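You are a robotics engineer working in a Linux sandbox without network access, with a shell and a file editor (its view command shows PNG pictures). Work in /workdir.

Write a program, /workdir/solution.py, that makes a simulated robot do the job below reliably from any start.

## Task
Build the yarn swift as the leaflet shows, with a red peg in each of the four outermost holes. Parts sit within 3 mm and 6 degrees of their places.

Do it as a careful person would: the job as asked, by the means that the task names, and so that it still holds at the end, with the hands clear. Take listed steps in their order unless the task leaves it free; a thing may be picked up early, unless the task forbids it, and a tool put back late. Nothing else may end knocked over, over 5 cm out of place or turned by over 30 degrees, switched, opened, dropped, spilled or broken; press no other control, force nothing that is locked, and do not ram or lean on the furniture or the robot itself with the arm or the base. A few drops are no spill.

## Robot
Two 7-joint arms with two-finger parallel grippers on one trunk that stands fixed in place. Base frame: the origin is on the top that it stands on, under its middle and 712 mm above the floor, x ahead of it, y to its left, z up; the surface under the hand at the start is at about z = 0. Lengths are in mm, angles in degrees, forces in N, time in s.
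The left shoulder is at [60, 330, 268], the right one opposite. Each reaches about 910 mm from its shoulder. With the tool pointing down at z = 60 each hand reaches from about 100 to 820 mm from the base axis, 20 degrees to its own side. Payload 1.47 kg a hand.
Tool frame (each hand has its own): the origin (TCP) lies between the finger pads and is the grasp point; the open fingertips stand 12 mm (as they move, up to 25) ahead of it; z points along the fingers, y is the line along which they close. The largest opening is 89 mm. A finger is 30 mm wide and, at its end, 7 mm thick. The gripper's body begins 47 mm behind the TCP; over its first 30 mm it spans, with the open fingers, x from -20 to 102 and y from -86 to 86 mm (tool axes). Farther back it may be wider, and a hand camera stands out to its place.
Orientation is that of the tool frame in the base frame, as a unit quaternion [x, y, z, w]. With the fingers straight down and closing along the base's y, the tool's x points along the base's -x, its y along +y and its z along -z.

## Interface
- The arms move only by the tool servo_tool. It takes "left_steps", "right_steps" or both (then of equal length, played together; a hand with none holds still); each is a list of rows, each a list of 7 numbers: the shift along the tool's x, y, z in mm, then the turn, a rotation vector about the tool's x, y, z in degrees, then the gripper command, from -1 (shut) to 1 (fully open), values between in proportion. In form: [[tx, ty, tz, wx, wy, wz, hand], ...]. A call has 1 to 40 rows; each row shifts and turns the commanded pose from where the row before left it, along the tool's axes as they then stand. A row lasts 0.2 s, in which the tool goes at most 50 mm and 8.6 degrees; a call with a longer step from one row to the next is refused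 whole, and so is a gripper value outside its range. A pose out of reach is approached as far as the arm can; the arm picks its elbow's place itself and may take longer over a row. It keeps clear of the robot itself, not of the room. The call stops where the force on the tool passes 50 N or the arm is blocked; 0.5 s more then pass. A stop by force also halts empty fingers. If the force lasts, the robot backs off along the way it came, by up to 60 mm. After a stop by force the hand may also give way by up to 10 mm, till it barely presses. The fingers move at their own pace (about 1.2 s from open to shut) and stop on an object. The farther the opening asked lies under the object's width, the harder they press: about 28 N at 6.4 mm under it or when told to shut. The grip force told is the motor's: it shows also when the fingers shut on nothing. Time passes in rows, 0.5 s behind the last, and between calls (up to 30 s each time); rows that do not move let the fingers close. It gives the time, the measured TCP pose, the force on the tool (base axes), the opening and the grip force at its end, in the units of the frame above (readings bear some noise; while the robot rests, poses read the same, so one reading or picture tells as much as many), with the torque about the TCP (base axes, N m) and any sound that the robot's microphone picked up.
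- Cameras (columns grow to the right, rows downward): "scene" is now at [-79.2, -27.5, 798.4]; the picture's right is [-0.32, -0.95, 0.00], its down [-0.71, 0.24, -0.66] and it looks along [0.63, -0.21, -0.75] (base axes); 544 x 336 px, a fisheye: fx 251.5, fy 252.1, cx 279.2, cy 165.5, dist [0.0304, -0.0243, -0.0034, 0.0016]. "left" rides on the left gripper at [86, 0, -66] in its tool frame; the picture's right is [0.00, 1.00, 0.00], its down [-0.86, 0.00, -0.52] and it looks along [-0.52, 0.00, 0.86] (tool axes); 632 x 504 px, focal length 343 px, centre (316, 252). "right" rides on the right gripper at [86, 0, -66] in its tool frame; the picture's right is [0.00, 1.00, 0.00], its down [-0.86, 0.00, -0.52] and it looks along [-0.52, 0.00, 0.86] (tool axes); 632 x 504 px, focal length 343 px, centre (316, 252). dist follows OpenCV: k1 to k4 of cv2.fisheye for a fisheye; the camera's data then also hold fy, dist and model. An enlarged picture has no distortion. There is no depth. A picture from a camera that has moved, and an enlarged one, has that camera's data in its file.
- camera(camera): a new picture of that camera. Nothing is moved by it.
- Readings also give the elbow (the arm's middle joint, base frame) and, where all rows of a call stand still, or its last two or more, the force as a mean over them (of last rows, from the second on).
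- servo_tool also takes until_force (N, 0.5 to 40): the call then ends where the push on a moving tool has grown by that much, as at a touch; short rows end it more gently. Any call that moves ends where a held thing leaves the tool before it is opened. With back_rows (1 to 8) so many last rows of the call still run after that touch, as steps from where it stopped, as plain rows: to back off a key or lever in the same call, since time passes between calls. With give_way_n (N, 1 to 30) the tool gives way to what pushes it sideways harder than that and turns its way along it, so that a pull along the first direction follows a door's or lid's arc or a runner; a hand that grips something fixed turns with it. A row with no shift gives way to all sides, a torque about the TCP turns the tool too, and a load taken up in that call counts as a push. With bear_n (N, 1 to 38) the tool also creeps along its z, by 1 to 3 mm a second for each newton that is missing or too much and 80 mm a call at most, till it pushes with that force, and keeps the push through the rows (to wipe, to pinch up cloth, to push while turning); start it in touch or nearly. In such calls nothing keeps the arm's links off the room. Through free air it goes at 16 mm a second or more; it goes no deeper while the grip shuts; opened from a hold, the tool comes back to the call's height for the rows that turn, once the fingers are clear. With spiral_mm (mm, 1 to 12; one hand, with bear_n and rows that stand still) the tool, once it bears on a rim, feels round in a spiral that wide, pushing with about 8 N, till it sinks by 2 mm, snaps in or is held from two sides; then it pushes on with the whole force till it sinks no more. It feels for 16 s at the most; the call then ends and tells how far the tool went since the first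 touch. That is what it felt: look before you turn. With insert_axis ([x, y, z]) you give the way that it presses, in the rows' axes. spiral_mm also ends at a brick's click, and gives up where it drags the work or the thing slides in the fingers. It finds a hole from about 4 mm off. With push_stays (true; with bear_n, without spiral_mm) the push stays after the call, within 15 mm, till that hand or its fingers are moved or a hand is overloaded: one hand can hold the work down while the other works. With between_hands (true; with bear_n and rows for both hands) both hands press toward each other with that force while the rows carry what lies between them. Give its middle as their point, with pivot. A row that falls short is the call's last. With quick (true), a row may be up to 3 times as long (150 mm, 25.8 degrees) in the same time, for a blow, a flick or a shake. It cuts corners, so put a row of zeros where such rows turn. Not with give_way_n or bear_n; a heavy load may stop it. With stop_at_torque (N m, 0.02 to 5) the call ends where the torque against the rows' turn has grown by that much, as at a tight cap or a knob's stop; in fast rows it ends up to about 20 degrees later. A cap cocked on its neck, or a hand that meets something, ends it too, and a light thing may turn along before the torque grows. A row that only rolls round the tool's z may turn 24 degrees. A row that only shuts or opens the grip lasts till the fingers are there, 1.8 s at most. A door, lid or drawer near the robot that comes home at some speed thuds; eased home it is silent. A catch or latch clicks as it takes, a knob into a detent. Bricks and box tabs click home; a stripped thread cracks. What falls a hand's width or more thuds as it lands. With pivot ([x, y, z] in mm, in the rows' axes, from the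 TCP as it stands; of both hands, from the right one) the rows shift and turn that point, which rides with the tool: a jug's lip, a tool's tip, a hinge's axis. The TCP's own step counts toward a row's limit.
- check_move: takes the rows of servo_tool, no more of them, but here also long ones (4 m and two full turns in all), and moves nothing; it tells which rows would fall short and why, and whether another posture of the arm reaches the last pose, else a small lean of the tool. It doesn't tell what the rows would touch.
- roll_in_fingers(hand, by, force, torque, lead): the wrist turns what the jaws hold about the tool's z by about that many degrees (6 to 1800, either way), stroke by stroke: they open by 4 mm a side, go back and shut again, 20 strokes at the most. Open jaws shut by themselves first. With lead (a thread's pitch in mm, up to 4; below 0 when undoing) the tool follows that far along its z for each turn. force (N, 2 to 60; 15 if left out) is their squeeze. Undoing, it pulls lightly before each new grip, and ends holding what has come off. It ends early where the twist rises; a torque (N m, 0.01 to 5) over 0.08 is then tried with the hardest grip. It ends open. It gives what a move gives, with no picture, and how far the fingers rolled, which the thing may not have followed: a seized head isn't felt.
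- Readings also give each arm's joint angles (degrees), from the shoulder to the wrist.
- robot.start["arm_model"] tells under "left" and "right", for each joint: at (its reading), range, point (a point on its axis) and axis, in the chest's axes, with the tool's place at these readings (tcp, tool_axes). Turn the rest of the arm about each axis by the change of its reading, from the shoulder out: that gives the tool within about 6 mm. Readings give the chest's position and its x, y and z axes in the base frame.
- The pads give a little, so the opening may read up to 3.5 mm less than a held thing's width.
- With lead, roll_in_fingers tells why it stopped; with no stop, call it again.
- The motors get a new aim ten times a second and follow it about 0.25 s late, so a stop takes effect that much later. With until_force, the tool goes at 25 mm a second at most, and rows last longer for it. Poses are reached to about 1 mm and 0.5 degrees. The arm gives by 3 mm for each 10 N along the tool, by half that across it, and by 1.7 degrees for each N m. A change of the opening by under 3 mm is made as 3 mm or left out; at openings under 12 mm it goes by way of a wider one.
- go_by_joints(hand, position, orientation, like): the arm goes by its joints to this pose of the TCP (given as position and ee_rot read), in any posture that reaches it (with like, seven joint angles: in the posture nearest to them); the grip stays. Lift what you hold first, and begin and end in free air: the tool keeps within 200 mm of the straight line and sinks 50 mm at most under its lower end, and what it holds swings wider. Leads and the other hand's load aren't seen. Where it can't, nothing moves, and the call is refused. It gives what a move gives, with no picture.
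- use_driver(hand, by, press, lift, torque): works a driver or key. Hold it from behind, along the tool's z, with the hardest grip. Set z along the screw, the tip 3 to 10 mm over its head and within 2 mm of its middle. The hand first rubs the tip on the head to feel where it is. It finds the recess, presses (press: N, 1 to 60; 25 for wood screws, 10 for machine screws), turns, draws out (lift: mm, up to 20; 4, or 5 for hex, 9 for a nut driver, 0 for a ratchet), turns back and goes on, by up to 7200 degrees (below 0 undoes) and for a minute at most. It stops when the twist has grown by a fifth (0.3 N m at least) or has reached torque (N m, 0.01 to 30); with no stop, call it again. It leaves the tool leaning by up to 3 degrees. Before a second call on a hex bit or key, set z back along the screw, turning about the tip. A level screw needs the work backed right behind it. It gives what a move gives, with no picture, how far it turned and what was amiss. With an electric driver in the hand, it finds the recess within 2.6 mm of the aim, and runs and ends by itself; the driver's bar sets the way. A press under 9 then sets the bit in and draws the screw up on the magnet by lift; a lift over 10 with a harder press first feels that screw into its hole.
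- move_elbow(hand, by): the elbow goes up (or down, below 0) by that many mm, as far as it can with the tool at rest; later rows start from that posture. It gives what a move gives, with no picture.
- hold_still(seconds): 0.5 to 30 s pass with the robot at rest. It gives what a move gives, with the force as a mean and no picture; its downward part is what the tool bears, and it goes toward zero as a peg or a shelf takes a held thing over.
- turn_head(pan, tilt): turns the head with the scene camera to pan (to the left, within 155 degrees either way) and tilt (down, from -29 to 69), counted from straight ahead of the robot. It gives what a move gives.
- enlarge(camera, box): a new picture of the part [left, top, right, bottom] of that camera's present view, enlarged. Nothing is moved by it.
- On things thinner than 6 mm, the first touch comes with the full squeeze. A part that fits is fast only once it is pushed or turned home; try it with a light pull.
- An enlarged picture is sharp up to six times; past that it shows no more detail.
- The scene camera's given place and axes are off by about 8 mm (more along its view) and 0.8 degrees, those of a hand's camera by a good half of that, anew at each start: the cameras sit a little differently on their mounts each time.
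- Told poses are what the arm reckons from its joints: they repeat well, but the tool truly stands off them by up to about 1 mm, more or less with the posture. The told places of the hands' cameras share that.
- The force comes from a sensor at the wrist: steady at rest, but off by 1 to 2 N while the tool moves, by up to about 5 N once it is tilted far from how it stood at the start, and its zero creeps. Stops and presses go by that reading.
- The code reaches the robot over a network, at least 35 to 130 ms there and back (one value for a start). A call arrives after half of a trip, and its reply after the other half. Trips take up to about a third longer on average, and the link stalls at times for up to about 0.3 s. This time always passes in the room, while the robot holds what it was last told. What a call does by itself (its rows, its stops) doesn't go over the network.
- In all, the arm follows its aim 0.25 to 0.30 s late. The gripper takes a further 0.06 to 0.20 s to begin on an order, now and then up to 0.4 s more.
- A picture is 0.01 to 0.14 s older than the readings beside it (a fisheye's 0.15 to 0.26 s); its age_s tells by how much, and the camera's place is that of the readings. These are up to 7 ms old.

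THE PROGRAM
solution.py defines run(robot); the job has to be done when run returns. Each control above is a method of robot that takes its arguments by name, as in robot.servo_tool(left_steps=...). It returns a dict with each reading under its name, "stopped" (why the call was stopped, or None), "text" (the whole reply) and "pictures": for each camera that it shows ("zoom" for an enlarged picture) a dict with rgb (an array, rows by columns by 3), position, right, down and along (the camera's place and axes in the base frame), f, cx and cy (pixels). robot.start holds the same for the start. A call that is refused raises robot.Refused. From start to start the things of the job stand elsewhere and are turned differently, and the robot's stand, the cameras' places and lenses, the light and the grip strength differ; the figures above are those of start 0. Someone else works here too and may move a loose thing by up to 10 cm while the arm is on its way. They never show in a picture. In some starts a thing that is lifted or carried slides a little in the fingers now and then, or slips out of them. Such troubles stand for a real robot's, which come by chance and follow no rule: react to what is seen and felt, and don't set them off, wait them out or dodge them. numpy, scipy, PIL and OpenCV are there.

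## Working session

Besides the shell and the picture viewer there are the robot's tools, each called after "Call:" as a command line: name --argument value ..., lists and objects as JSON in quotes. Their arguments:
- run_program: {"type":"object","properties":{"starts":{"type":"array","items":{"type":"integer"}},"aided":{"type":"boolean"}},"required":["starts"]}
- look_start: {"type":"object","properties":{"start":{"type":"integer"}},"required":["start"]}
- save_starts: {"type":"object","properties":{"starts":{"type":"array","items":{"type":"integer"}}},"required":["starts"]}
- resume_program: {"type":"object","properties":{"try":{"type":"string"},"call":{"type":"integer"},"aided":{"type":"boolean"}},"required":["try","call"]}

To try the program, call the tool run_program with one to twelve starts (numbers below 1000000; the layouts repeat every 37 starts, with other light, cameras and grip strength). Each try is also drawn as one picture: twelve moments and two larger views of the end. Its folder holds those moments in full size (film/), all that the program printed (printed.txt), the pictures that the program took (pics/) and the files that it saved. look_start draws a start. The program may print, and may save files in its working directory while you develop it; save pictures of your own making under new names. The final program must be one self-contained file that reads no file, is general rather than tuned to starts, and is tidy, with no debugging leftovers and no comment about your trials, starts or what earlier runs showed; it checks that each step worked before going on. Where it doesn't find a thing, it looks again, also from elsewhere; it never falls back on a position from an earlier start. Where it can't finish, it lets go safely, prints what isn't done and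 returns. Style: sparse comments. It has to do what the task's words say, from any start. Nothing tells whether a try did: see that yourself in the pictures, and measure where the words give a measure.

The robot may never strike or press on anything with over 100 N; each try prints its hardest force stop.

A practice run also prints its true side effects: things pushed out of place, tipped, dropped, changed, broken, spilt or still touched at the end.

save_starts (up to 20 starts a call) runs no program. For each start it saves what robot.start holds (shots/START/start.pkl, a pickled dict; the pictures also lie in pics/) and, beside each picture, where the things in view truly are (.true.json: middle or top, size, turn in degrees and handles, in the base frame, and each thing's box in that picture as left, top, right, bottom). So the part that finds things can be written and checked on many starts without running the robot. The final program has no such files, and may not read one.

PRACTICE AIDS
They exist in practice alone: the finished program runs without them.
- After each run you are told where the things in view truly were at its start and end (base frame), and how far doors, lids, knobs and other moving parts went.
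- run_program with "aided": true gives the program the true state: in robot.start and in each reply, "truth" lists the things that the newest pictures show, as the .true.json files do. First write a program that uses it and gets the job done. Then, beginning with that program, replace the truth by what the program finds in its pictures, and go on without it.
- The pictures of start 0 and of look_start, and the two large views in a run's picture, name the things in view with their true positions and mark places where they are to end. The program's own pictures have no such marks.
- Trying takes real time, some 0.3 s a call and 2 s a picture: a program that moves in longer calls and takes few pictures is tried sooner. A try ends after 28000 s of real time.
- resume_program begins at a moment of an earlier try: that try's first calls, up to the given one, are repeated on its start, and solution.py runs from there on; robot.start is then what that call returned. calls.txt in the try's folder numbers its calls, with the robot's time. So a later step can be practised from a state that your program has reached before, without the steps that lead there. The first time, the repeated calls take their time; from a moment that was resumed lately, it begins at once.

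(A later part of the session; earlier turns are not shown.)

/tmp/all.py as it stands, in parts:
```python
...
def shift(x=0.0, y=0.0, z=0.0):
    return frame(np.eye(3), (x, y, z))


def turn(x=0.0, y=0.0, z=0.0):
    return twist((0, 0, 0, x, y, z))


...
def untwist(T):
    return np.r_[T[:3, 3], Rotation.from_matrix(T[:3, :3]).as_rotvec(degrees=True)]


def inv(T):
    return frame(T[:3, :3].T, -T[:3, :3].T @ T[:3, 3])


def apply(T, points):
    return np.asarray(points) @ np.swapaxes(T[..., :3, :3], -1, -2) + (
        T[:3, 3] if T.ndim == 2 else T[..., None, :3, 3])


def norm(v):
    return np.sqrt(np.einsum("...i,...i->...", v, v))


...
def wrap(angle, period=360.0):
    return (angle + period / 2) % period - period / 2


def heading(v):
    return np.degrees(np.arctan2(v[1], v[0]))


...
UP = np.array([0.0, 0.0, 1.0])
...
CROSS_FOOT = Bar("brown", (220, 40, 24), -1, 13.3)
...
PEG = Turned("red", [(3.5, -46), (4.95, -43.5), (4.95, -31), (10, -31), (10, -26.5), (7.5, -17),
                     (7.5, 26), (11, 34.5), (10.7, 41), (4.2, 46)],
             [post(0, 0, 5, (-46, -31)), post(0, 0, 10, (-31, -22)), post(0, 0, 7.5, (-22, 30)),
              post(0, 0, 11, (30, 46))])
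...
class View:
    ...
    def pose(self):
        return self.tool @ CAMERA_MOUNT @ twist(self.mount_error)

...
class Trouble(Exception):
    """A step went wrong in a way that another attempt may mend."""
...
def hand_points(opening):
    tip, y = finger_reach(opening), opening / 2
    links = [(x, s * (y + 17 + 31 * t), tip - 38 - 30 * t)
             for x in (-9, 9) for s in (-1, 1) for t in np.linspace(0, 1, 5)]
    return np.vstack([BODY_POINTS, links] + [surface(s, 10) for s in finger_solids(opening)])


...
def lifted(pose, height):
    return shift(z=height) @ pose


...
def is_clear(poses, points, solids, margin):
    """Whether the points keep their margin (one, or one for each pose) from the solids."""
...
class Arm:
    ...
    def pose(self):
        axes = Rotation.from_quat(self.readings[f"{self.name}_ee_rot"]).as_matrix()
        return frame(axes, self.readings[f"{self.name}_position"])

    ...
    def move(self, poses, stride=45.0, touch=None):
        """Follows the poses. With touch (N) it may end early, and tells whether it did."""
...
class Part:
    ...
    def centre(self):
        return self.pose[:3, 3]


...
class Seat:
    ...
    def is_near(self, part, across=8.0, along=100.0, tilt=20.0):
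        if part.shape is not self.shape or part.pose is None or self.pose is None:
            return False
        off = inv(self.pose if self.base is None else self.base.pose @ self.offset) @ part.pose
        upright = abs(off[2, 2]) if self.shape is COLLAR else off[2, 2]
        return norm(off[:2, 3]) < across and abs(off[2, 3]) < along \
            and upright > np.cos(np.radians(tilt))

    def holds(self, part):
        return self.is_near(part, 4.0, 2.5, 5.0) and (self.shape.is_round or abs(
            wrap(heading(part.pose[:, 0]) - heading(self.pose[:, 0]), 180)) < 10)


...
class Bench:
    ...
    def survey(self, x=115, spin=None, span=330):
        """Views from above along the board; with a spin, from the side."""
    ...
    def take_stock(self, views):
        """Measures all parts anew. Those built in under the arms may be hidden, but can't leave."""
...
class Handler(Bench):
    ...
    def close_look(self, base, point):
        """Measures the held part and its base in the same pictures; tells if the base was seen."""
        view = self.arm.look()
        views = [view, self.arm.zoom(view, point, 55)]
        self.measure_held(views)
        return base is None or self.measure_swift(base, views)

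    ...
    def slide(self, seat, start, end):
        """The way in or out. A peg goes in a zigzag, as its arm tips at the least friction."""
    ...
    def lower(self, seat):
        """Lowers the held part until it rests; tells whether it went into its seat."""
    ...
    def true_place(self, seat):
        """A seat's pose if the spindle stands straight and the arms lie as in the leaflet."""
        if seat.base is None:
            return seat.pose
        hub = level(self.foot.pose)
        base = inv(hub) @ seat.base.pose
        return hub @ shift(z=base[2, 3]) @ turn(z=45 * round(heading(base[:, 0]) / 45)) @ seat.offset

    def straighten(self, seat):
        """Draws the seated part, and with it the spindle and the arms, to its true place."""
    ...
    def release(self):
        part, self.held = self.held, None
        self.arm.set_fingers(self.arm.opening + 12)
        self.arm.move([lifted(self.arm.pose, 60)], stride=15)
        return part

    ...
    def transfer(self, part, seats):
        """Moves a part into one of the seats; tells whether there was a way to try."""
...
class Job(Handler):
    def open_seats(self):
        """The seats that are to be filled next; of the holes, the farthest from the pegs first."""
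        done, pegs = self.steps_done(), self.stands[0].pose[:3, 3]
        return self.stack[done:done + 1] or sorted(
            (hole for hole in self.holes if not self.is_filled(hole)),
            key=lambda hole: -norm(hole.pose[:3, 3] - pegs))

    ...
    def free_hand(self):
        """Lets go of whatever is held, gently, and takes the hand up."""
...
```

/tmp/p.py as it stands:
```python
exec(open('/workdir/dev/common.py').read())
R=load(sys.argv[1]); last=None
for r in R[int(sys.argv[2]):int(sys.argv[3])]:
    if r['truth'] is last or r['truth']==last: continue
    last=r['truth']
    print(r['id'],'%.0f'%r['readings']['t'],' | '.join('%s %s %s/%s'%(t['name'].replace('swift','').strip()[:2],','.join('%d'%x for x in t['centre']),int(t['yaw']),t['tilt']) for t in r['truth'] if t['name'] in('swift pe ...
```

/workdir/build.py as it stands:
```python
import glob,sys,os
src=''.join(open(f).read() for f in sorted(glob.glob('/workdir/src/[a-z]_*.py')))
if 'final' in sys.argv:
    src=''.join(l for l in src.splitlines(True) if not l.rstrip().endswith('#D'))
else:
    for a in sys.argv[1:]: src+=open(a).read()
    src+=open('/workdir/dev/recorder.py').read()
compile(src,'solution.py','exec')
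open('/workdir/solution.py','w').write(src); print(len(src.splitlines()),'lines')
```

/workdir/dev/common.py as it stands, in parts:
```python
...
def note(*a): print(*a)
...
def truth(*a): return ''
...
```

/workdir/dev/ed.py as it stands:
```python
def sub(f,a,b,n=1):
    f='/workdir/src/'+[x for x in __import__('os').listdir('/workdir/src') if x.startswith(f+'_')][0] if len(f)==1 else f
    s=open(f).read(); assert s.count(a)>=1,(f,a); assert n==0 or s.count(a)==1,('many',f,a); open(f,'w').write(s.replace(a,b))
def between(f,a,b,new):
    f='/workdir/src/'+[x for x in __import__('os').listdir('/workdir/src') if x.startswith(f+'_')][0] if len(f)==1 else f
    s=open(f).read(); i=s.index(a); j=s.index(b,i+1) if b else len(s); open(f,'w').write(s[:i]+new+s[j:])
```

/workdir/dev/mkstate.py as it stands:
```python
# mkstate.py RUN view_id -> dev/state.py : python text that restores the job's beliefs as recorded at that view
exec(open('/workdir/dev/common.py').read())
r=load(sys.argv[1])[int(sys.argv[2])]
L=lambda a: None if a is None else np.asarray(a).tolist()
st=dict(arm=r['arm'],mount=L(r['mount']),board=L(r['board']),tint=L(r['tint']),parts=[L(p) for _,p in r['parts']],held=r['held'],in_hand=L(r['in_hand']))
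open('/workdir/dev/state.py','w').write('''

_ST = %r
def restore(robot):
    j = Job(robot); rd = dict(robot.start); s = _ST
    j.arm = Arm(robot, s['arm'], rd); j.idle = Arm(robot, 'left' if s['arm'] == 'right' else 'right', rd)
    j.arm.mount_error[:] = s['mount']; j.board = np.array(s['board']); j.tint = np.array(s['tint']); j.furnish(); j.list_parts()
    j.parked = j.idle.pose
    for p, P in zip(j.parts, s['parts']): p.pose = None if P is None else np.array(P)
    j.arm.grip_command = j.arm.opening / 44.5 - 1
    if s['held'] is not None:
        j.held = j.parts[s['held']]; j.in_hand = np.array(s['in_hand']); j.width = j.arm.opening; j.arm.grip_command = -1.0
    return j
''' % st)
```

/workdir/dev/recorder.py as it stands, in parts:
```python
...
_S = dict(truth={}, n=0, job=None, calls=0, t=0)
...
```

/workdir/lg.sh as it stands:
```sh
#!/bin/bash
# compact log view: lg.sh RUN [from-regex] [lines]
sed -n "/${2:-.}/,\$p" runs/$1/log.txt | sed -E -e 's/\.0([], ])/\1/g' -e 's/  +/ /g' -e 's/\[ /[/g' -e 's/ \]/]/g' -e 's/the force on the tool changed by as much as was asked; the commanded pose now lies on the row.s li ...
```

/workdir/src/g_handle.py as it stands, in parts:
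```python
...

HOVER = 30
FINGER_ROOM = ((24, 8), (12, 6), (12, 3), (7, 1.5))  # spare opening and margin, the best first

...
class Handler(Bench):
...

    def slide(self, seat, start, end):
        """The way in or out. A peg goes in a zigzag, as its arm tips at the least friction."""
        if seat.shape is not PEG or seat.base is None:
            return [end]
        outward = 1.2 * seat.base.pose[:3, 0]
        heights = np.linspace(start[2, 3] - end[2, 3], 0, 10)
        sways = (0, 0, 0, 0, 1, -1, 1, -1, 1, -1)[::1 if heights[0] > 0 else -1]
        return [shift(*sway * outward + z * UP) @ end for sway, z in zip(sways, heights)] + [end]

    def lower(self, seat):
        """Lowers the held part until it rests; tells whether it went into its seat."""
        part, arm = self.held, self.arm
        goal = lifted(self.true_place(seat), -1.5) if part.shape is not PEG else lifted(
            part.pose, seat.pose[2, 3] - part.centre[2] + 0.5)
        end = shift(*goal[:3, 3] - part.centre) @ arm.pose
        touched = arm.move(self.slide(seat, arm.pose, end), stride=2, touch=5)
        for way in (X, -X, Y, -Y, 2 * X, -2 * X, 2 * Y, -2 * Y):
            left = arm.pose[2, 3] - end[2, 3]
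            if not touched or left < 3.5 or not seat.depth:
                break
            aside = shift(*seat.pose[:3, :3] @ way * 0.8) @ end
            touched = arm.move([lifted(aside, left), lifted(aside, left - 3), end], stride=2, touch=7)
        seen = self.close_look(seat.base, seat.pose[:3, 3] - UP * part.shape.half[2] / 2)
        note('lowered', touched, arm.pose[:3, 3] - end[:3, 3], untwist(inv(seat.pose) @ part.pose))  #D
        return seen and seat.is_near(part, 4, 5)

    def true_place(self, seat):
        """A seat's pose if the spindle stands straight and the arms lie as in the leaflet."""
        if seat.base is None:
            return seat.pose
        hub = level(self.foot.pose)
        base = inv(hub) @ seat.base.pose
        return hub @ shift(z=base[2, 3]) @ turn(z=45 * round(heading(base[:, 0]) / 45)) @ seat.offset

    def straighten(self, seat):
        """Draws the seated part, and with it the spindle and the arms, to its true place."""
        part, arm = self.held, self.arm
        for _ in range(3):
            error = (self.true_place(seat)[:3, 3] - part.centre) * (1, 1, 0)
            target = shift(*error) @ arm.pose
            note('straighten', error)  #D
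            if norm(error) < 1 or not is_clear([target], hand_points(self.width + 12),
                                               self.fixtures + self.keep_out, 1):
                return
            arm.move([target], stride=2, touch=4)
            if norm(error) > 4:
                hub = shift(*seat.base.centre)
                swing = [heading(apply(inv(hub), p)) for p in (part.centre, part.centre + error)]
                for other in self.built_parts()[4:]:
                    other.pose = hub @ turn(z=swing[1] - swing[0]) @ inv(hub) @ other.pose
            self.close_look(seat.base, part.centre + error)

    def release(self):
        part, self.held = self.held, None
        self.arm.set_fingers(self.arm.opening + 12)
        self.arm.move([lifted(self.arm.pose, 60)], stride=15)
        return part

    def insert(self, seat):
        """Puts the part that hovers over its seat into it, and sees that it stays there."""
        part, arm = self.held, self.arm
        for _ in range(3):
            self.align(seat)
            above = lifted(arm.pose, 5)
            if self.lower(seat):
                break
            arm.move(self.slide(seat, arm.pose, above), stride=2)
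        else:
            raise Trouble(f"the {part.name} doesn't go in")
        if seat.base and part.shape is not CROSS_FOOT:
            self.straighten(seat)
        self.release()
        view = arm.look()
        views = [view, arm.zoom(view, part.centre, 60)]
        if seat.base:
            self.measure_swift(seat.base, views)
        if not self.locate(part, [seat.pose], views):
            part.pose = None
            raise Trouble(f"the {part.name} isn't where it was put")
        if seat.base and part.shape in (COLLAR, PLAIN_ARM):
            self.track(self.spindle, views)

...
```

```bash
cd /workdir && ./lg.sh 025_start10 . 200 | grep -v servo_tool | cut -d']' -f2- | awk '/thud|\|/{print; next} NR<38{print}'
```

```text
 1 0 [0. 0. 0.] None [0.1 0.5 -0.1] [-0.08 0 -0.01]
 2 0 [0.4 0.2 -2.7] None [0 0.3 -0.1] [-0.05 -0.01 0]
 3 0 [-0.3 0.1 -2.7] None [0.2 0.3 -0.1] [-0.04 0.02 0.01]
 4 0 [0.1 0.2 -4.3] None [0.2 0.4 0] [-0.06 0.01 0.01]
 5 0 [0.2 0.3 -5.3] None [0.3 0.1 -0.4] [-0.01 0.04 0.01]
 6 0 [0.3 -0.8 -5.] None [0.5 0.7 0.1] [0.02 -0.03 0]
 7 1.2 [0.2 0.9 -8.] None [0.1 0.4 -0.2] [-0.07 0 0]
 8 -1.2 [-0.5 -0.8 -8.2] None [0.6 0.8 -0.1] [-0.01 -0.04 0]
 9 1.2 [0.6 0.7 -8.2] None [0 0 -0.3] [-0.05 0.03 0]
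 10 -1.2 [-0.4 -0.7 -10.3] None [0.4 0.6 -0.1] [-0.05 -0.01 0]
 11 1.2 [0.6 0.5 -10.5] None [0.2 0.1 -0.2] [-0.03 0.02 -0.01]
 12 -1.2 [-0.9 -0.3 -12.7] None [0.8 1.1 0.2] [-0.02 -0.02 -0.01]
 13 1.2 [0.3 0.6 -13.] None [0.2 0.1 -0.3] [-0.03 0.05 -0.01]
 14 -1.2 [-0.7 -0.2 -14.1] None [0.4 0.4 -0.2] [-0.03 0.03 0]
 15 1.2 [1.2 0. -14.4] None [0.4 0.2 -0.2] [-0.07 0.08 0]
 16 -1.2 [-0.6 0. -16.6] None [0.5 0.4 -0.3] [-0.01 0.03 0]
 17 1.2 [0.6 -0.1 -16.8] None [-0.1 -0.1 -0.1] [-0.04 0.02 0]
 [400.4 367.6 134.1] sp 284,249,54 -169/1 | pl 283,249,61 -44/0 | te 283,248,61 46/0 | pe 399,367,102 -12/1
 17 -1.2 [-0.5 0.1 -16.8] None [0.2 0.3 -0.2] [-0.05 0.01 0]
 [399.3 367.8 134.1] sp 284,249,54 -169/1 | pl 283,249,61 -44/0 | te 283,248,61 46/0 | pe 398,367,102 -13/1
 16 1.2 [0.6 -0.2 -15.9] None [0.3 0.1 -0.4] [-0.03 0.05 0]
 15 -1.2 [-0.4 -0.1 -15.] None [0.2 0.3 -0.2] [-0.05 0.01 0]
 14 1.2 [0.6 0.9 -14.2] None [0.3 0.4 -0.2] [-0.07 0.02 0]
 13 -1.2 [-1.3 -1. -12.8] None [0.8 0.8 -0.5] [0.01 -0.04 -0.01]
 12 1.2 [0.5 1.1 -12.] None [0.2 0.2 -0.5] [-0.06 0.04 0.01]
 11 -1.2 [-0.4 -1. -11.2] None [0.7 0.8 -0.3] [-0.01 -0.02 0.01]
 10 1.2 [0.8 0.7 -10.4] None [-0.3 -0.2 -0.1] [-0.07 0.05 -0.01]
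 9 -1.2 [-1. -0.7 -8.8] None [0.4 0.2 -0.2] [-0.02 0.02 0]
 8 1.2 [1.1 1. -7.8] None [-0.1 0.1 -0.1] [-0.07 0.02 -0.01]
 7 -1.2 [-0.5 -0.4 -6.6] None [0.6 0.5 -0.3] [-0.01 0 -0.01]
 6 0 [-0.7 -0.4 -6.7] None [0.3 0.3 -0.5] [-0.04 0.05 -0.01]
 5 0 [0.5 -0.2 -4.7] None [0.3 0.4 -0.2] [-0.06 0.03 0.01]
 4 0 [-0.7 0.4 -4.1] None [0.2 0.4 -0.3] [-0.05 0.02 0.02]
 3 0 [0.1 -0.5 -3.3] None [0.2 0.2 -0.4] [-0.05 0.02 0.01]
 2 0 [0.4 0.4 -1.3] None [0.4 0.4 -0.5] [-0.06 0.05 0]
 1 0 [0.4 0.4 -1.4] None [0.3 0.3 -0.4] [-0.05 0.04 0]
 0 0 [-0.5 -0.7 -0.3] None [0.1 0.3 -0.5] [-0.06 -0.01 0]
 [399.3 367. 150.6] sp 283,248,54 -168/2 | pl 283,249,61 -44/0 | te 283,248,61 46/0 | pe 398,367,118 -13/1
 [399.7 368. 134.2] sp 284,249,54 -168/2 | pl 283,249,61 -45/0 | te 283,248,61 46/0 | pe 399,367,102 -12/1
 [400.6 367.9 133.1] sp 284,249,54 -168/1 | pl 283,249,61 -45/0 | te 283,249,61 45/0 | pe 400,367,101 -12/1
 [399.2 367.2 151.2] sp 284,249,54 -168/1 | pl 283,249,61 -45/0 | te 283,248,61 46/0 | pe 398,367,119 -12/1
 [399.9 368.4 134.2] sp 284,249,54 -168/1 | pl 283,249,61 -45/0 | te 283,249,61 46/0 | pe 399,368,102 -12/1
 [399.6 366.8 133.7] sp 283,248,54 -168/2 | pl 283,248,61 -45/0 | te 282,248,61 45/0 | pe 399,366,101 -12/1
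 [400.6 368.4 149.8] sp 283,249,54 -168/2 | pl 283,249,61 -45/0 | te 282,248,61 45/0 | pe 400,368,117 -12/1
```

```bash
cd /workdir && for r in runs/022_start* runs/020_start*; do echo -n "$r: "; awk '/=====/{p=$4; f=1} /straighten/{ if(f) printf "%s %s  ", p, substr($0,index($0,"straighten")+11); f=0}' $r/log.txt | sed -E 's/ +-?0\. *\]/]/g; s/\[ +/[/g; s/ +/ /g' | cut -c1-230; echo; done; ./lg.sh 022_start5 "===== teal" 42 | grep -v "swift b" | cut -c1-130
```

```text
runs/022_start1: spindle [0.1 0.9] collar [-1.8 1.] plain [-2.1 1.] teal [-0.8 1.] peg [-2.2 -0.3] peg [2.9 2.1] peg [1.9 3.8] peg [1. 0.7] 

runs/022_start10: spindle [-0.1 -0.2] collar [-0.5 -0.9] plain [-1.1 0.] teal [0.4 0.9] peg [-1. 1.8] peg [1.4 0.8] peg [2.4 -2.4] peg [-2.6 -0.1] peg [-3.4 3.8] peg [4.3 2.7] peg [1.9 -1.9] 

runs/022_start14: spindle [1.3 0.9] collar [-0. 0.8] plain [-0.1 0.8] teal [0.1 -0.5] peg [-2.2 0.8] peg [1.4 0.1] peg [-0.7 -0.] peg [-1.2 0.8] peg [0.9 0.3] 

runs/022_start2: spindle [1.2 0.1] collar [-0.7 -0.2] plain [-0.9 0.6] teal [-0.2 -1.] peg [-1.1 -1.7] peg [2.6 1.9] peg [2.1 1.3] peg [-2.4 1.7] peg [-1.3 1.9] peg [4.9 1.3] peg [1.6 0.1] peg [2. 0.5] peg [-1.2 1.1] 

runs/022_start22: spindle [0.1 -0.2] collar [-0.4 0.7] plain [-1.1 -0.2] teal [-0.1 -1.6] peg [-1.3 0.1] peg [0.6 0.1] peg [-0.6 -1.1] peg [1.2 -0.7] 

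runs/022_start26: spindle [-0.7 0.3] collar [-0.4 -0.1] plain [0.2 -0.5] teal [-0.2 -2.1] peg [-1.5 0.1] peg [0.7 -0.6] peg [0.5 1.6] peg [0.2 0.7] 

runs/022_start28: spindle [-0.2 -0.3] collar [0.2 -0.2] plain [0.2 0.3] teal [-1.3 0.9] peg [-1.6 0.1] peg [0. -0.1] peg [-0.4 1.2] peg [-0.2 2.1] peg [0.9 0.9] 

runs/022_start5: spindle [0.3 0.2] collar [-0.5 0.3] plain [-1. 0.3] teal [-1.2 -0.4] peg [-1.1 -0.] peg [0.2 0.8] peg [-0.8 -1.] peg [1.3 -1.] 

runs/020_start0: spindle [0.4 -1.1] collar [-0.7 0.3] plain [0.2 0.4] teal [0.3 -0.] peg [-0.2 -0.7] peg [-0.1 1.3] peg [1.1 -0.8] peg [1.3 -0.3] 

runs/020_start12: spindle [0.7 0.3] collar [-0.6 1.] plain [-0.3 -0.] teal [0.4 -0.3] peg [-0.3 0.2] peg [0.5 0.] peg [0.5 -0.4] peg [0.9 0.1] 

runs/020_start13: spindle [0.4 -0.2] collar [-1.5 0.] plain [0.2 -1.3] teal [-0.6 -1.2] peg [1.1 -0.2] peg [0.7 -0.] peg [1.2 -1.] peg [1.2 -0.3] 

runs/020_start6: spindle [0.5 0.] collar [-1. 0.9] plain [0.8 1.] teal [-0.3 -0.] peg [0.3 0.3] peg [-0.4 0.7] peg [1.3 2.7] peg [-0.8 1.] 

[162 225] ===== teal arm
[163 225] plan teal arm 1.8 0 24 [0. 0. 30.] [-75.5 306.4 32.7 -31.9 0.2 -0.] [1.7 252.7 79.2 42.7 -0. -0.] z 223
[168 232] locate teal arm [75 76] 1 1.00 [0.3 0.3 0.4 -0.1 0.1 0.1] T [149 -589 15] 73.0/0 e[-0.2 -0.1 0.2]
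[171 235] locate teal arm [75 76 77 78] 1 1.00 [0. 0. -0.3 0.1 -0. 0.] T [149 -589 15] 73.0/0 e[-0.2 -0.1 -0.2]
[171 235] locate teal arm [76 78] 2 0.94 [0.2 0.4 -0.2 -0.1 -0.1 0.] T [149 -589 15] 73.0/0 e[-0. 0.3 -0.4]
[173 240] shut 32 32 [-0.7 -1.1 0.4 0.1 0.5 0.2]
[176 241] locate teal arm [79 80] 1 0.98 [0.2 -0.3 0.3 0.3 -0.1 -0.1] T [148 -588 45] 73.0/0 e[0.6 0.1 0.1]
[180 249] locate teal arm [81 82] 1 0.98 [-0.2 -0.2 -0.1 0.1 -0.1 0.] T [285 -350 137] -136.0/1 e[-0.6 -0.8 -0.1]
[180 249] swift plain arm 1 0.98 [-0.3 0.2 -0.5 0.3 -0.3 -0.1] T [285 -350 61] -46.0/0 e[-0.9 -0.2 -0.1]
[180 249] align [0.5 0.3 -27.] 0.3
[183 253] locate teal arm [83 84] 1 0.98 [0. 0. -0.1 0.1 -0.1 0.] T [287 -351 110] -136.0/0 e[-1. 0. -0.6]
[183 253] swift plain arm 1 0.98 [-0.1 0. -0.1 -0.1 -0.1 0.1] T [285 -350 61] -46.0/0 e[-0.9 -0.2 -0.3]
[183 253] align [-1. 0.5 0.3] 0.2
[186 255] locate teal arm [85 86] 1 0.98 [0. -0. 0.1 -0. 0. 0.1] T [285 -350 110] -136.0/0 e[-0.6 0.1 0.4]
[186 255] swift plain arm 1 0.98 [-0. 0.1 0. 0. -0.1 0.] T [285 -350 61] -46.0/0 e[-0.8 -0.2 0.1]
[186 255] align [0.6 -0.5 -0.3] 0.3
[189 258] locate teal arm [87 88] 1 0.98 [0. -0. -0. 0. -0. 0.] T [286 -351 110] -136.0/0 e[-0.5 -0.2 0.1]
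[189 258] swift plain arm 1 0.98 [0. 0. -0. -0. 0.1 -0.1] T [285 -350 61] -46.0/0 e[-0.9 -0.3 -0.1]
[189 258] align [-0.6 0.6 -0.2] 0.3
[192 260] locate teal arm [89 90] 1 0.99 [-0. -0. 0.1 -0.1 0.1 -0.] T [285 -350 110] -136.0/0 e[-0.1 0.1 0.2]
[192 260] swift plain arm 1 0.99 [0. 0. 0. -0. -0. 0.1] T [285 -350 61] -46.0/0 e[-0.7 -0.2 -0.1]
[192 260] align [0.2 -0.7 -0.2] 0.3
[193 266] .servo_tool r27 TOUCH [314.5 -321.8 79.2] [-0.1 0 0.3] 32.0
[195 266] locate teal arm [91 92] 1 0.94 [0. 0. 0.1 -0. 0.1 0.] T [286 -350 61] -136.0/0 e[-0.2 0.2 -0.2]
[195 266] swift plain arm 1 0.97 [0.8 0.5 -0.1 0. -0. -0.] T [286 -350 61] -46.0/0 e[-0.8 0.3 -0.2]
[195 266] lowered True [1.2 0.3 1.2] [0.3 -0.5 0. 0.2 -0. -0.1]
[195 266] straighten [-1.2 -0.4 -0.]
[198 268] locate teal arm [93 94] 1 0.97 [0. -0. -0. 0. -0. 0.] T [285 -350 61] -136.0/0 e[-0.2 0.1 -0.1]
[198 268] swift plain arm 1 0.97 [-0. -0. 0. 0. -0. -0.1] T [286 -350 61] -46.0/0 e[-0.9 0.2 -0.1]
[198 268] straighten [-0.2 -0.4 0.]
[202 272] swift plain arm 2 0.98 [0.1 0. 0.2 -0. 0. 0.1] T [286 -350 61] -46.0/0 e[-0.9 0.1 0.1]
[202 272] swift plain arm 1 0.97 [0.2 -0.2 0. 0.1 0.1 -0.1] T [286 -350 61] -46.0/0 e[-0.7 -0.1 0.1]
[202 272] locate teal arm [95 96] 1 0.99 [0. 0. 0.1 -0.1 -0.2 0.] T [285 -350 61] -136.0/0 e[-0.2 0. 0.2]
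[203 274] ===== peg
```

```bash
cd /workdir
cp /tmp/p.py dev/p.py; cp -r src src_bak2; cat > /tmp/e.py <<'E'
exec(open('/workdir/dev/ed.py').read())
between('g','    def slide(self','    def true_place(','''    def lower(self, seat):
        """Lowers the held part until it rests; tells whether it went into its seat."""
        part, arm = self.held, self.arm
        end = shift(*self.true_place(seat)[:3, 3] - 1.5 * UP - part.centre) @ arm.pose
        touched = arm.move([end], stride=2, touch=5)
        for way in (X, -X, Y, -Y, 2 * X, -2 * X, 2 * Y, -2 * Y):
            left = arm.pose[2, 3] - end[2, 3]
            if not touched or left < 3.5 or not seat.depth:
                break
            aside = shift(*seat.pose[:3, :3] @ way * 0.8) @ end
            touched = arm.move([lifted(aside, left), lifted(aside, left - 3), end], stride=2, touch=7)
        seen = self.close_look(seat.base, seat.pose[:3, 3] - UP * part.shape.half[2] / 2)
        note('lowered', touched, arm.pose[:3, 3] - end[:3, 3], untwist(inv(seat.pose) @ part.pose))  #D
        if not (seen and seat.is_near(part, 4, 5)):
            return False
        if seat.base and part.shape is not CROSS_FOOT:
            self.straighten(seat)
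        return True

    def start_peg(self, seat):
        """Sets the tip in its hole. A peg is left to slide home, since the arms tip at any push."""
        peg, arm = self.held, self.arm
        touched = arm.move([lifted(arm.pose, seat.pose[2, 3] + PEG_SLIDE - peg.centre[2])],
                           stride=4, touch=5)
        seen = self.close_look(seat.base, seat.pose[:3, 3] - 20 * UP)
        tip = apply(inv(seat.base.pose @ seat.offset) @ peg.pose, -PEG.half[2] * Z)
        note('started', touched, tip + 46 * Z, untwist(inv(seat.pose) @ peg.pose))  #D
        return seen and not touched and norm(tip[:2]) < 1.3

''')
between('g','    def straighten(self','    def release(','''    def straighten(self, seat):
        """Draws the seated part, and with it the spindle, to its true place."""
        part, arm = self.held, self.arm
        for _ in range(3):
            place = self.true_place(seat)
            error = (place[:3, 3] - part.centre) * (1, 1, 0)
            swing = 0 if part.shape.is_round else wrap(heading(place[:, 0]) - heading(part.pose[:, 0]))
            target = shift(*part.centre + error) @ turn(z=swing) @ shift(*-part.centre) @ arm.pose
            note('straighten', error, '%.2f' % swing)  #D
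            if norm(error) < 1 and abs(swing) < 0.3 or not is_clear(
                    [target], hand_points(self.width + 12), self.fixtures + self.keep_out, 1):
                return
            arm.move([target], stride=2, touch=4)
            self.close_look(seat.base, place[:3, 3])

''')
sub('g','''            if self.lower(seat):
                break
            arm.move(self.slide(seat, arm.pose, above), stride=2)
''','''            if self.start_peg(seat) if seat.base and part.shape is PEG else self.lower(seat):
                break
            arm.move([above], stride=2)
''')
sub('g','''        if seat.base and part.shape is not CROSS_FOOT:
            self.straighten(seat)
        self.release()''','''        self.release()''')
sub('g','HOVER = 30\n','HOVER, PEG_SLIDE = 30, 10.5\n')
E
python /tmp/e.py; cat > dev/x_cycle.py <<'E'

# practice only: takes seated pegs out and puts them in again
_build = Job.build
def _cycle_build(self):
    _build(self)
    note('BUILT', [(p.name, truth(p, p.pose)) for p in self.parts[4:]])
    rng = np.random.default_rng(1)
    for k in range(10):
        hole = self.holes[k % 4]
        peg = next((p for p in self.parts if hole.holds(p)), None)
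        note('CYCLE', k)
        try:
            if peg is None: raise Trouble('no peg')
            self.transfer(peg, [hole])
            note('CYCLED', hole.holds(peg), untwist(inv(hole.base.pose @ hole.offset) @ peg.pose))
        except Trouble as t:
            note('TROUBLE', t); self.free_hand(); self.take_stock(self.survey())
        if self.open_seats():
            self.setbacks = 0; _build(self)
        if _S['t'] > 1000: break
    self.take_stock(self.survey())
Job.build = _cycle_build
def print(*a, _p=print, **k):
    if k or not str(a[0]).startswith('Looking'): _p(*a, **k)
E
python build.py dev/x_cycle.py; rm -rf runs/023* runs/024* runs/025*
```

```text
1850 lines
```

Call:
run_program --starts '[3,4,7,8,9,10]' --aided true

```text
start 3: the program ran to its end; ended at 1267 s after 949 calls; force stops 0; side effects: none; picture: runs/026_start3/film.png
truly, at the start (base frame, mm): swift cross foot middle [409.0, -17.0, 18.0], turned 111.0 degrees; swift spindle middle [255.0, -50.0, 50.0], turned -90.0 degrees; swift collar middle [325.0, -165.0, 17.0], turned -20.0 degrees; plain swift arm middle [150.0, -155.0, 15.0], turned -90.0 degrees; teal swift arm middle [130.0, -595.0, 15.0], turned 111.0 degrees; swift peg middle [255.0, -580.0, 53.0], turned -90.0 degrees; swift peg middle [255.0, -665.0, 53.0], turned -90.0 degrees; swift peg middle [345.0, -580.0, 53.0], turned -90.0 degrees; swift peg middle [345.0, -665.0, 53.0], turned -90.0 degrees; felt pen middle [612.0, -95.0, 302.0], turned 50.0 degrees; felt pen middle [612.0, -124.0, 298.0], turned 56.0 degrees; felt pen middle [629.0, -113.0, 295.0], turned -165.0 degrees; jute pouch middle [635.0, -93.0, 310.0], turned -90.0 degrees; sealed crayon case middle [625.0,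 137.0, 422.0], turned -90.0 degrees; twine roll middle [624.0, -333.0, 322.0], turned -90.0 degrees; twine roll middle [624.0, -333.0, 246.0], turned -90.0 degrees
truly, at the end (base frame, mm): swift cross foot middle [284.0, -352.0, 18.0], turned 0.0 degrees; swift spindle middle [284.0, -351.0, 54.0], turned -146.0 degrees; swift collar middle [284.0, -352.0, 41.0], turned -56.0 degrees; plain swift arm middle [285.0, -351.0, 61.0], turned 146.0 degrees; teal swift arm middle [285.0, -351.0, 61.0], turned -124.0 degrees; swift peg middle [417.0, -286.0, 26.0], turned -155.0 degrees; swift peg middle [376.0, -289.0, 15.0], turned -4.0 degrees; swift peg middle [528.0, -1043.0, 11.0], turned -122.0 degrees; swift peg middle [217.0, -232.0, 16.0], turned -124.0 degrees; yarn swift leaflet middle [513.0, -350.0, 133.0], turned -90.0 degrees; swift bottom foot middle [284.0, -352.0, 18.0], turned -90.0 degrees; swift project board middle [264.0, -351.0, 14.0], turned -90.0 degrees; twine roll middle [624.0, -333.0, 246.0], turned -90.0 degrees; big clear tub middle [624.0, -397.0, 296.0], turned -90.0 degrees; paper towel roll middle [590.0, 433.0, 302.0], turned 90.0 degrees; twine roll middle [624.0, -333.0, 322.0], turned -90.0 degrees
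truly, parts that move: left socket flap turns from 0 (shut) to 95 (open) degrees: -0 at the start, -0 to -0 on the way, -0 at the end
Not done: cross foot, spindle, collar, plain arm, teal arm, peg, peg, peg, peg.

start 4: the program ran to its end; ended at 1045 s after 733 calls; force stops 0; side effects: none; picture: runs/026_start4/film.png
truly, at the start (base frame, mm): swift cross foot middle [365.0, -90.0, 18.0], turned -90.0 degrees; swift collar middle [303.0, 4.0, 17.0], turned 150.0 degrees; plain swift arm middle [150.0, -155.0, 15.0], turned -90.0 degrees; teal swift arm middle [150.0, -545.0, 15.0], turned -90.0 degrees; swift peg middle [255.0, -580.0, 53.0], turned -90.0 degrees; swift peg middle [255.0, -665.0, 53.0], turned -90.0 degrees; swift peg middle [345.0, -580.0, 53.0], turned -90.0 degrees; swift peg middle [345.0, -665.0, 53.0], turned -90.0 degrees; jute pouch middle [635.0, -93.0, 310.0], turned -90.0 degrees; twine roll middle [624.0, -333.0, 246.0], turned -90.0 degrees; sealed crayon case middle [625.0, 137.0, 422.0], turned -90.0 degrees; twine roll middle [624.0, -333.0, 322.0], turned -90.0 degrees; yarn swift leaflet middle [510.0, -350.0, 133.0], turned -90.0 degrees; big clear tub middle [624.0, -397.0, 296.0], turned -90.0 degrees; twine roll middle [624.0, -397.0, 246.0], turned -90.0 degrees; twine roll middle [624.0, -397.0, 322.0], turned -90.0 degrees
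truly, at the end (base frame, mm): swift cross foot middle [284.0, -349.0, 18.0], turned 180.0 degrees; plain swift arm middle [284.0, -349.0, 61.0], turned -45.0 degrees; teal swift arm middle [284.0, -349.0, 61.0], turned 45.0 degrees; swift peg middle [401.0, -232.0, 101.0], turned -32.0 degrees; swift peg middle [156.0, -89.0, 16.0], turned 1.0 degrees; swift peg middle [167.0, -232.0, 101.0], turned -1.0 degrees; swift peg middle [345.0, -665.0, 53.0], turned -90.0 degrees; swift bottom foot middle [284.0, -349.0, 18.0], turned -90.0 degrees; swift project board middle [265.0, -350.0, 14.0], turned -90.0 degrees; paper towel roll middle [590.0, 433.0, 302.0], turned 90.0 degrees; sealed crayon case middle [625.0, 137.0, 422.0], turned -90.0 degrees; yarn swift leaflet middle [511.0, -350.0, 133.0], turned -90.0 degrees; left socket flap middle [578.0, 400.0, 4.0], turned to -0.0 degrees (shut 0.0, open 95.0)
truly, parts that move: left socket flap turns from 0 (shut) to 95 (open) degrees: -0 at the start, -0 to -0 on the way, -0 at the end; middle desk unit top drawer slides from 0 (shut) to 313 (open) mm: 0 at the start, 0 to 0 on the way, 0 at the end; middle desk unit second drawer slides from 0 (shut) to 313 (open) mm: 0 at the start, 0 to 0 on the way, 0 at the end
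Stopped: too many attempts have failed
Not done: peg, peg, the last check.

start 7: the program ran to its end; ended at 2007 s after 1442 calls; force stops 0; side effects: none; picture: runs/026_start7/film.png
truly, at the start (base frame, mm): swift cross foot middle [397.0, -55.0, 17.0], turned 5.0 degrees; swift spindle middle [255.0, -50.0, 50.0], turned -90.0 degrees; swift collar middle [351.0, -416.0, 17.0], turned -152.0 degrees; plain swift arm middle [154.0, -99.0, 15.0], turned 98.0 degrees; teal swift arm middle [126.0, -648.0, 15.0], turned -107.0 degrees; swift peg middle [255.0, -580.0, 53.0], turned -90.0 degrees; swift peg middle [255.0, -665.0, 53.0], turned -90.0 degrees; swift peg middle [345.0, -580.0, 53.0], turned -90.0 degrees; swift peg middle [345.0, -665.0, 53.0], turned -90.0 degrees; felt pen middle [612.0, -80.0, 302.0], turned -99.0 degrees; felt pen middle [612.0, -95.0, 302.0], turned 50.0 degrees; felt pen middle [625.0, -99.0, 298.0], turned -103.0 degrees; felt pen middle [612.0, -124.0, 298.0], turned 56.0 degrees; felt pen middle [629.0, -113.0, 295.0], turned -165.0 degrees; jute pouch middle [635.0, -93.0, 310.0], turned -90.0 degrees; sealed crayon case middle [625.0, 137.0, 422.0], turned -90.0 degrees
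truly, at the end (base frame, mm): swift cross foot middle [248.0, -302.0, 28.0], turned 18.0 degrees; swift collar middle [247.0, -302.0, 51.0], turned -117.0 degrees; plain swift arm middle [287.0, -770.0, 9.0], turned 0.0 degrees; teal swift arm middle [199.0, 132.0, 9.0], turned 0.0 degrees; swift peg middle [329.0, -277.0, 16.0], turned 9.0 degrees; swift peg middle [397.0, -654.0, 14.0], turned 66.0 degrees; swift peg middle [402.0, -245.0, 16.0], turned 7.0 degrees; swift peg middle [211.0, -1160.0, 11.0], turned 67.0 degrees; coloured pencil middle [610.0, -701.0, 308.0], turned -133.0 degrees; coloured pencil middle [610.0, -720.0, 308.0], turned -146.0 degrees; coloured pencil middle [617.0, -670.0, 307.0], turned 117.0 degrees; coloured pencil middle [616.0, -728.0, 307.0], turned -155.0 degrees; coloured pencil middle [623.0, -714.0, 305.0], turned 143.0 degrees; jute pouch middle [635.0, -692.0, 310.0], turned -90.0 degrees; paper towel roll middle [590.0, 433.0, 302.0], turned 90.0 degrees; coloured pencil middle [654.0, -683.0, 310.0], turned -10.0 degrees
truly, parts that move: left socket flap turns from 0 (shut) to 95 (open) degrees: -0 at the start, -0 to -0 on the way, -0 at the end
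Not done: plain arm, teal arm, peg, peg, peg, peg.

start 8: the program ran to its end; ended at 1511 s after 1101 calls; force stops 0; side effects: none; picture: runs/026_start8/film.png
truly, at the start (base frame, mm): swift cross foot middle [362.0, -12.0, 18.0], turned 96.0 degrees; swift spindle middle [255.0, 0.0, 50.0], turned -90.0 degrees; swift collar middle [208.0, -365.0, 17.0], turned -13.0 degrees; plain swift arm middle [150.0, -105.0, 15.0], turned -90.0 degrees; teal swift arm middle [131.0, -577.0, 15.0], turned -116.0 degrees; swift peg middle [255.0, -530.0, 53.0], turned -90.0 degrees; swift peg middle [255.0, -615.0, 53.0], turned -90.0 degrees; swift peg middle [345.0, -530.0, 53.0], turned -90.0 degrees; swift peg middle [345.0, -615.0, 53.0], turned -90.0 degrees; jute pouch middle [635.0, -43.0, 310.0], turned -90.0 degrees; twine roll middle [624.0, -283.0, 322.0], turned -90.0 degrees; twine roll middle [624.0, -283.0, 246.0], turned -90.0 degrees; yarn swift leaflet middle [510.0, -300.0, 133.0], turned -90.0 degrees; sealed crayon case middle [625.0, 187.0, 422.0], turned -90.0 degrees; twine roll middle [624.0, -347.0, 322.0], turned -90.0 degrees; big clear tub middle [624.0, -347.0, 296.0], turned -90.0 degrees
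truly, at the end (base frame, mm): swift cross foot middle [287.0, -301.0, 18.0], turned 0.0 degrees; swift spindle middle [287.0, -301.0, 54.0], turned -147.0 degrees; swift collar middle [286.0, -301.0, 41.0], turned 1.0 degrees; plain swift arm middle [286.0, -301.0, 61.0], turned 127.0 degrees; teal swift arm middle [286.0, -301.0, 61.0], turned 38.0 degrees; swift peg middle [186.0, -170.0, 101.0], turned 170.0 degrees; swift peg middle [328.0, -361.0, 26.0], turned -178.0 degrees; swift peg middle [408.0, -310.0, 16.0], turned 0.0 degrees; swift peg middle [533.0, 103.0, 11.0], turned 57.0 degrees; felt pen middle [612.0, -74.0, 298.0], turned 56.0 degrees; jute pouch middle [635.0, -43.0, 310.0], turned -90.0 degrees; paper towel roll middle [590.0, 483.0, 302.0], turned 90.0 degrees; sealed crayon case middle [625.0, 187.0, 422.0], turned -90.0 degrees; twine roll middle [624.0, -283.0, 246.0], turned -90.0 degrees; left socket flap middle [578.0, 450.0, 4.0], turned to -0.0 degrees (shut 0.0, open 95.0); yarn swift leaflet middle [510.0, -300.0, 133.0], turned -90.0 degrees
truly, parts that move: left socket flap turns from 0 (shut) to 95 (open) degrees: -0 at the start, -0 to -0 on the way, -0 at the end; middle desk unit top drawer slides from 0 (shut) to 313 (open) mm: 0 at the start, 0 to 0 on the way, 0 at the end; middle desk unit second drawer slides from 0 (shut) to 313 (open) mm: 0 at the start, 0 to 0 on the way, 0 at the end
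Not done: peg, peg, peg.

start 9: the program ran to its end; ended at 1412 s after 978 calls; force stops 0; side effects: none; picture: runs/026_start9/film.png
truly, at the start (base frame, mm): swift cross foot middle [377.0, -281.0, 18.0], turned -91.0 degrees; swift spindle middle [255.0, -50.0, 50.0], turned -90.0 degrees; swift collar middle [244.0, -180.0, 17.0], turned -84.0 degrees; plain swift arm middle [150.0, -155.0, 15.0], turned -90.0 degrees; teal swift arm middle [138.0, -644.0, 15.0], turned 73.0 degrees; swift peg middle [255.0, -580.0, 53.0], turned -90.0 degrees; swift peg middle [255.0, -665.0, 53.0], turned -90.0 degrees; swift peg middle [345.0, -580.0, 53.0], turned -90.0 degrees; swift peg middle [345.0, -665.0, 53.0], turned -90.0 degrees; felt pen middle [612.0, -124.0, 298.0], turned 56.0 degrees; jute pouch middle [635.0, -93.0, 310.0], turned -90.0 degrees; sealed crayon case middle [625.0, 136.0, 422.0], turned -90.0 degrees; twine roll middle [623.0, -333.0, 322.0], turned -90.0 degrees; twine roll middle [623.0, -333.0, 246.0], turned -90.0 degrees; twine roll middle [623.0, -397.0, 322.0], turned -90.0 degrees; big tub lid middle [623.0, -397.0, 394.0], turned -90.0 degrees
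truly, at the end (base frame, mm): swift cross foot middle [233.0, -341.0, 18.0], turned 151.0 degrees; swift collar middle [210.0, -320.0, 41.0], turned -125.0 degrees; plain swift arm middle [211.0, -320.0, 61.0], turned 148.0 degrees; teal swift arm middle [192.0, -309.0, 70.0], turned -122.0 degrees; swift peg middle [385.0, -284.0, 16.0], turned 142.0 degrees; swift peg middle [284.0, -162.0, 17.0], turned 17.0 degrees; swift peg middle [167.0, -123.0, 17.0], turned -16.0 degrees; swift peg middle [78.0, -103.0, 11.0], turned -58.0 degrees; paper towel roll middle [590.0, 433.0, 302.0], turned 90.0 degrees; swift bottom foot middle [233.0, -341.0, 18.0], turned -119.0 degrees; sealed crayon case middle [625.0, 136.0, 422.0], turned -90.0 degrees; swift project board middle [263.0, -345.0, 14.0], turned -90.0 degrees; left socket flap middle [579.0, 400.0, 4.0], turned to -0.0 degrees (shut 0.0, open 95.0)
truly, parts that move: left socket flap turns from 0 (shut) to 95 (open) degrees: -0 at the start, -0 to -0 on the way, -0 at the end; middle desk unit top drawer slides from 0 (shut) to 313 (open) mm: 0 at the start, 0 to 0 on the way, 0 at the end; middle desk unit second drawer slides from 0 (shut) to 313 (open) mm: 0 at the start, 0 to 0 on the way, 0 at the end
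Not done: plain arm, teal arm, peg, peg, peg, peg.

start 10: the program ran to its end; ended at 1117 s after 867 calls; force stops 0; side effects: none; picture: runs/026_start10/film.png
truly, at the start (base frame, mm): swift cross foot middle [401.0, 547.0, 17.0], turned 0.0 degrees; swift spindle middle [255.0, 550.0, 50.0], turned -90.0 degrees; swift collar middle [267.0, 606.0, 17.0], turned 162.0 degrees; plain swift arm middle [115.0, 453.0, 15.0], turned 7.0 degrees; teal swift arm middle [219.0, -122.0, 15.0], turned -1.0 degrees; swift peg middle [255.0, 20.0, 53.0], turned -90.0 degrees; swift peg middle [255.0, -65.0, 53.0], turned -90.0 degrees; swift peg middle [345.0, 20.0, 53.0], turned -90.0 degrees; swift peg middle [345.0, -65.0, 53.0], turned -90.0 degrees; twine roll middle [624.0, 139.0, 246.0], turned -90.0 degrees; coloured pencil middle [617.0, -71.0, 307.0], turned 117.0 degrees; twine roll middle [624.0, 139.0, 322.0], turned -90.0 degrees; coloured pencil middle [610.0, -84.0, 308.0], turned -141.0 degrees; coloured pencil middle [610.0, -101.0, 308.0], turned -133.0 degrees; coloured pencil middle [620.0, -97.0, 308.0], turned -8.0 degrees; jute pouch middle [635.0, -92.0, 310.0], turned -90.0 degrees
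truly, at the end (base frame, mm): swift cross foot middle [284.0, 249.0, 18.0], turned 0.0 degrees; swift spindle middle [284.0, 249.0, 54.0], turned -169.0 degrees; swift collar middle [284.0, 249.0, 41.0], turned 90.0 degrees; plain swift arm middle [285.0, 249.0, 61.0], turned -51.0 degrees; teal swift arm middle [285.0, 249.0, 61.0], turned 39.0 degrees; swift peg middle [414.0, 351.0, 101.0], turned -39.0 degrees; swift peg middle [409.0, 229.0, 15.0], turned -179.0 degrees; swift peg middle [325.0, -474.0, 11.0], turned 64.0 degrees; swift peg middle [342.0, 161.0, 17.0], turned 51.0 degrees; jute pouch middle [635.0, -92.0, 310.0], turned -90.0 degrees; felt pen middle [612.0, -342.0, 301.0], turned 140.0 degrees; felt pen middle [611.0, -328.0, 305.0], turned -41.0 degrees; felt pen middle [612.0, -297.0, 305.0], turned 122.0 degrees; felt pen middle [612.0, -282.0, 305.0], turned -52.0 degrees; felt pen middle [612.0, -479.0, 296.0], turned -88.0 degrees; jute pouch middle [635.0, -311.0, 312.0], turned -90.0 degrees
Not done: peg, peg, peg.
```

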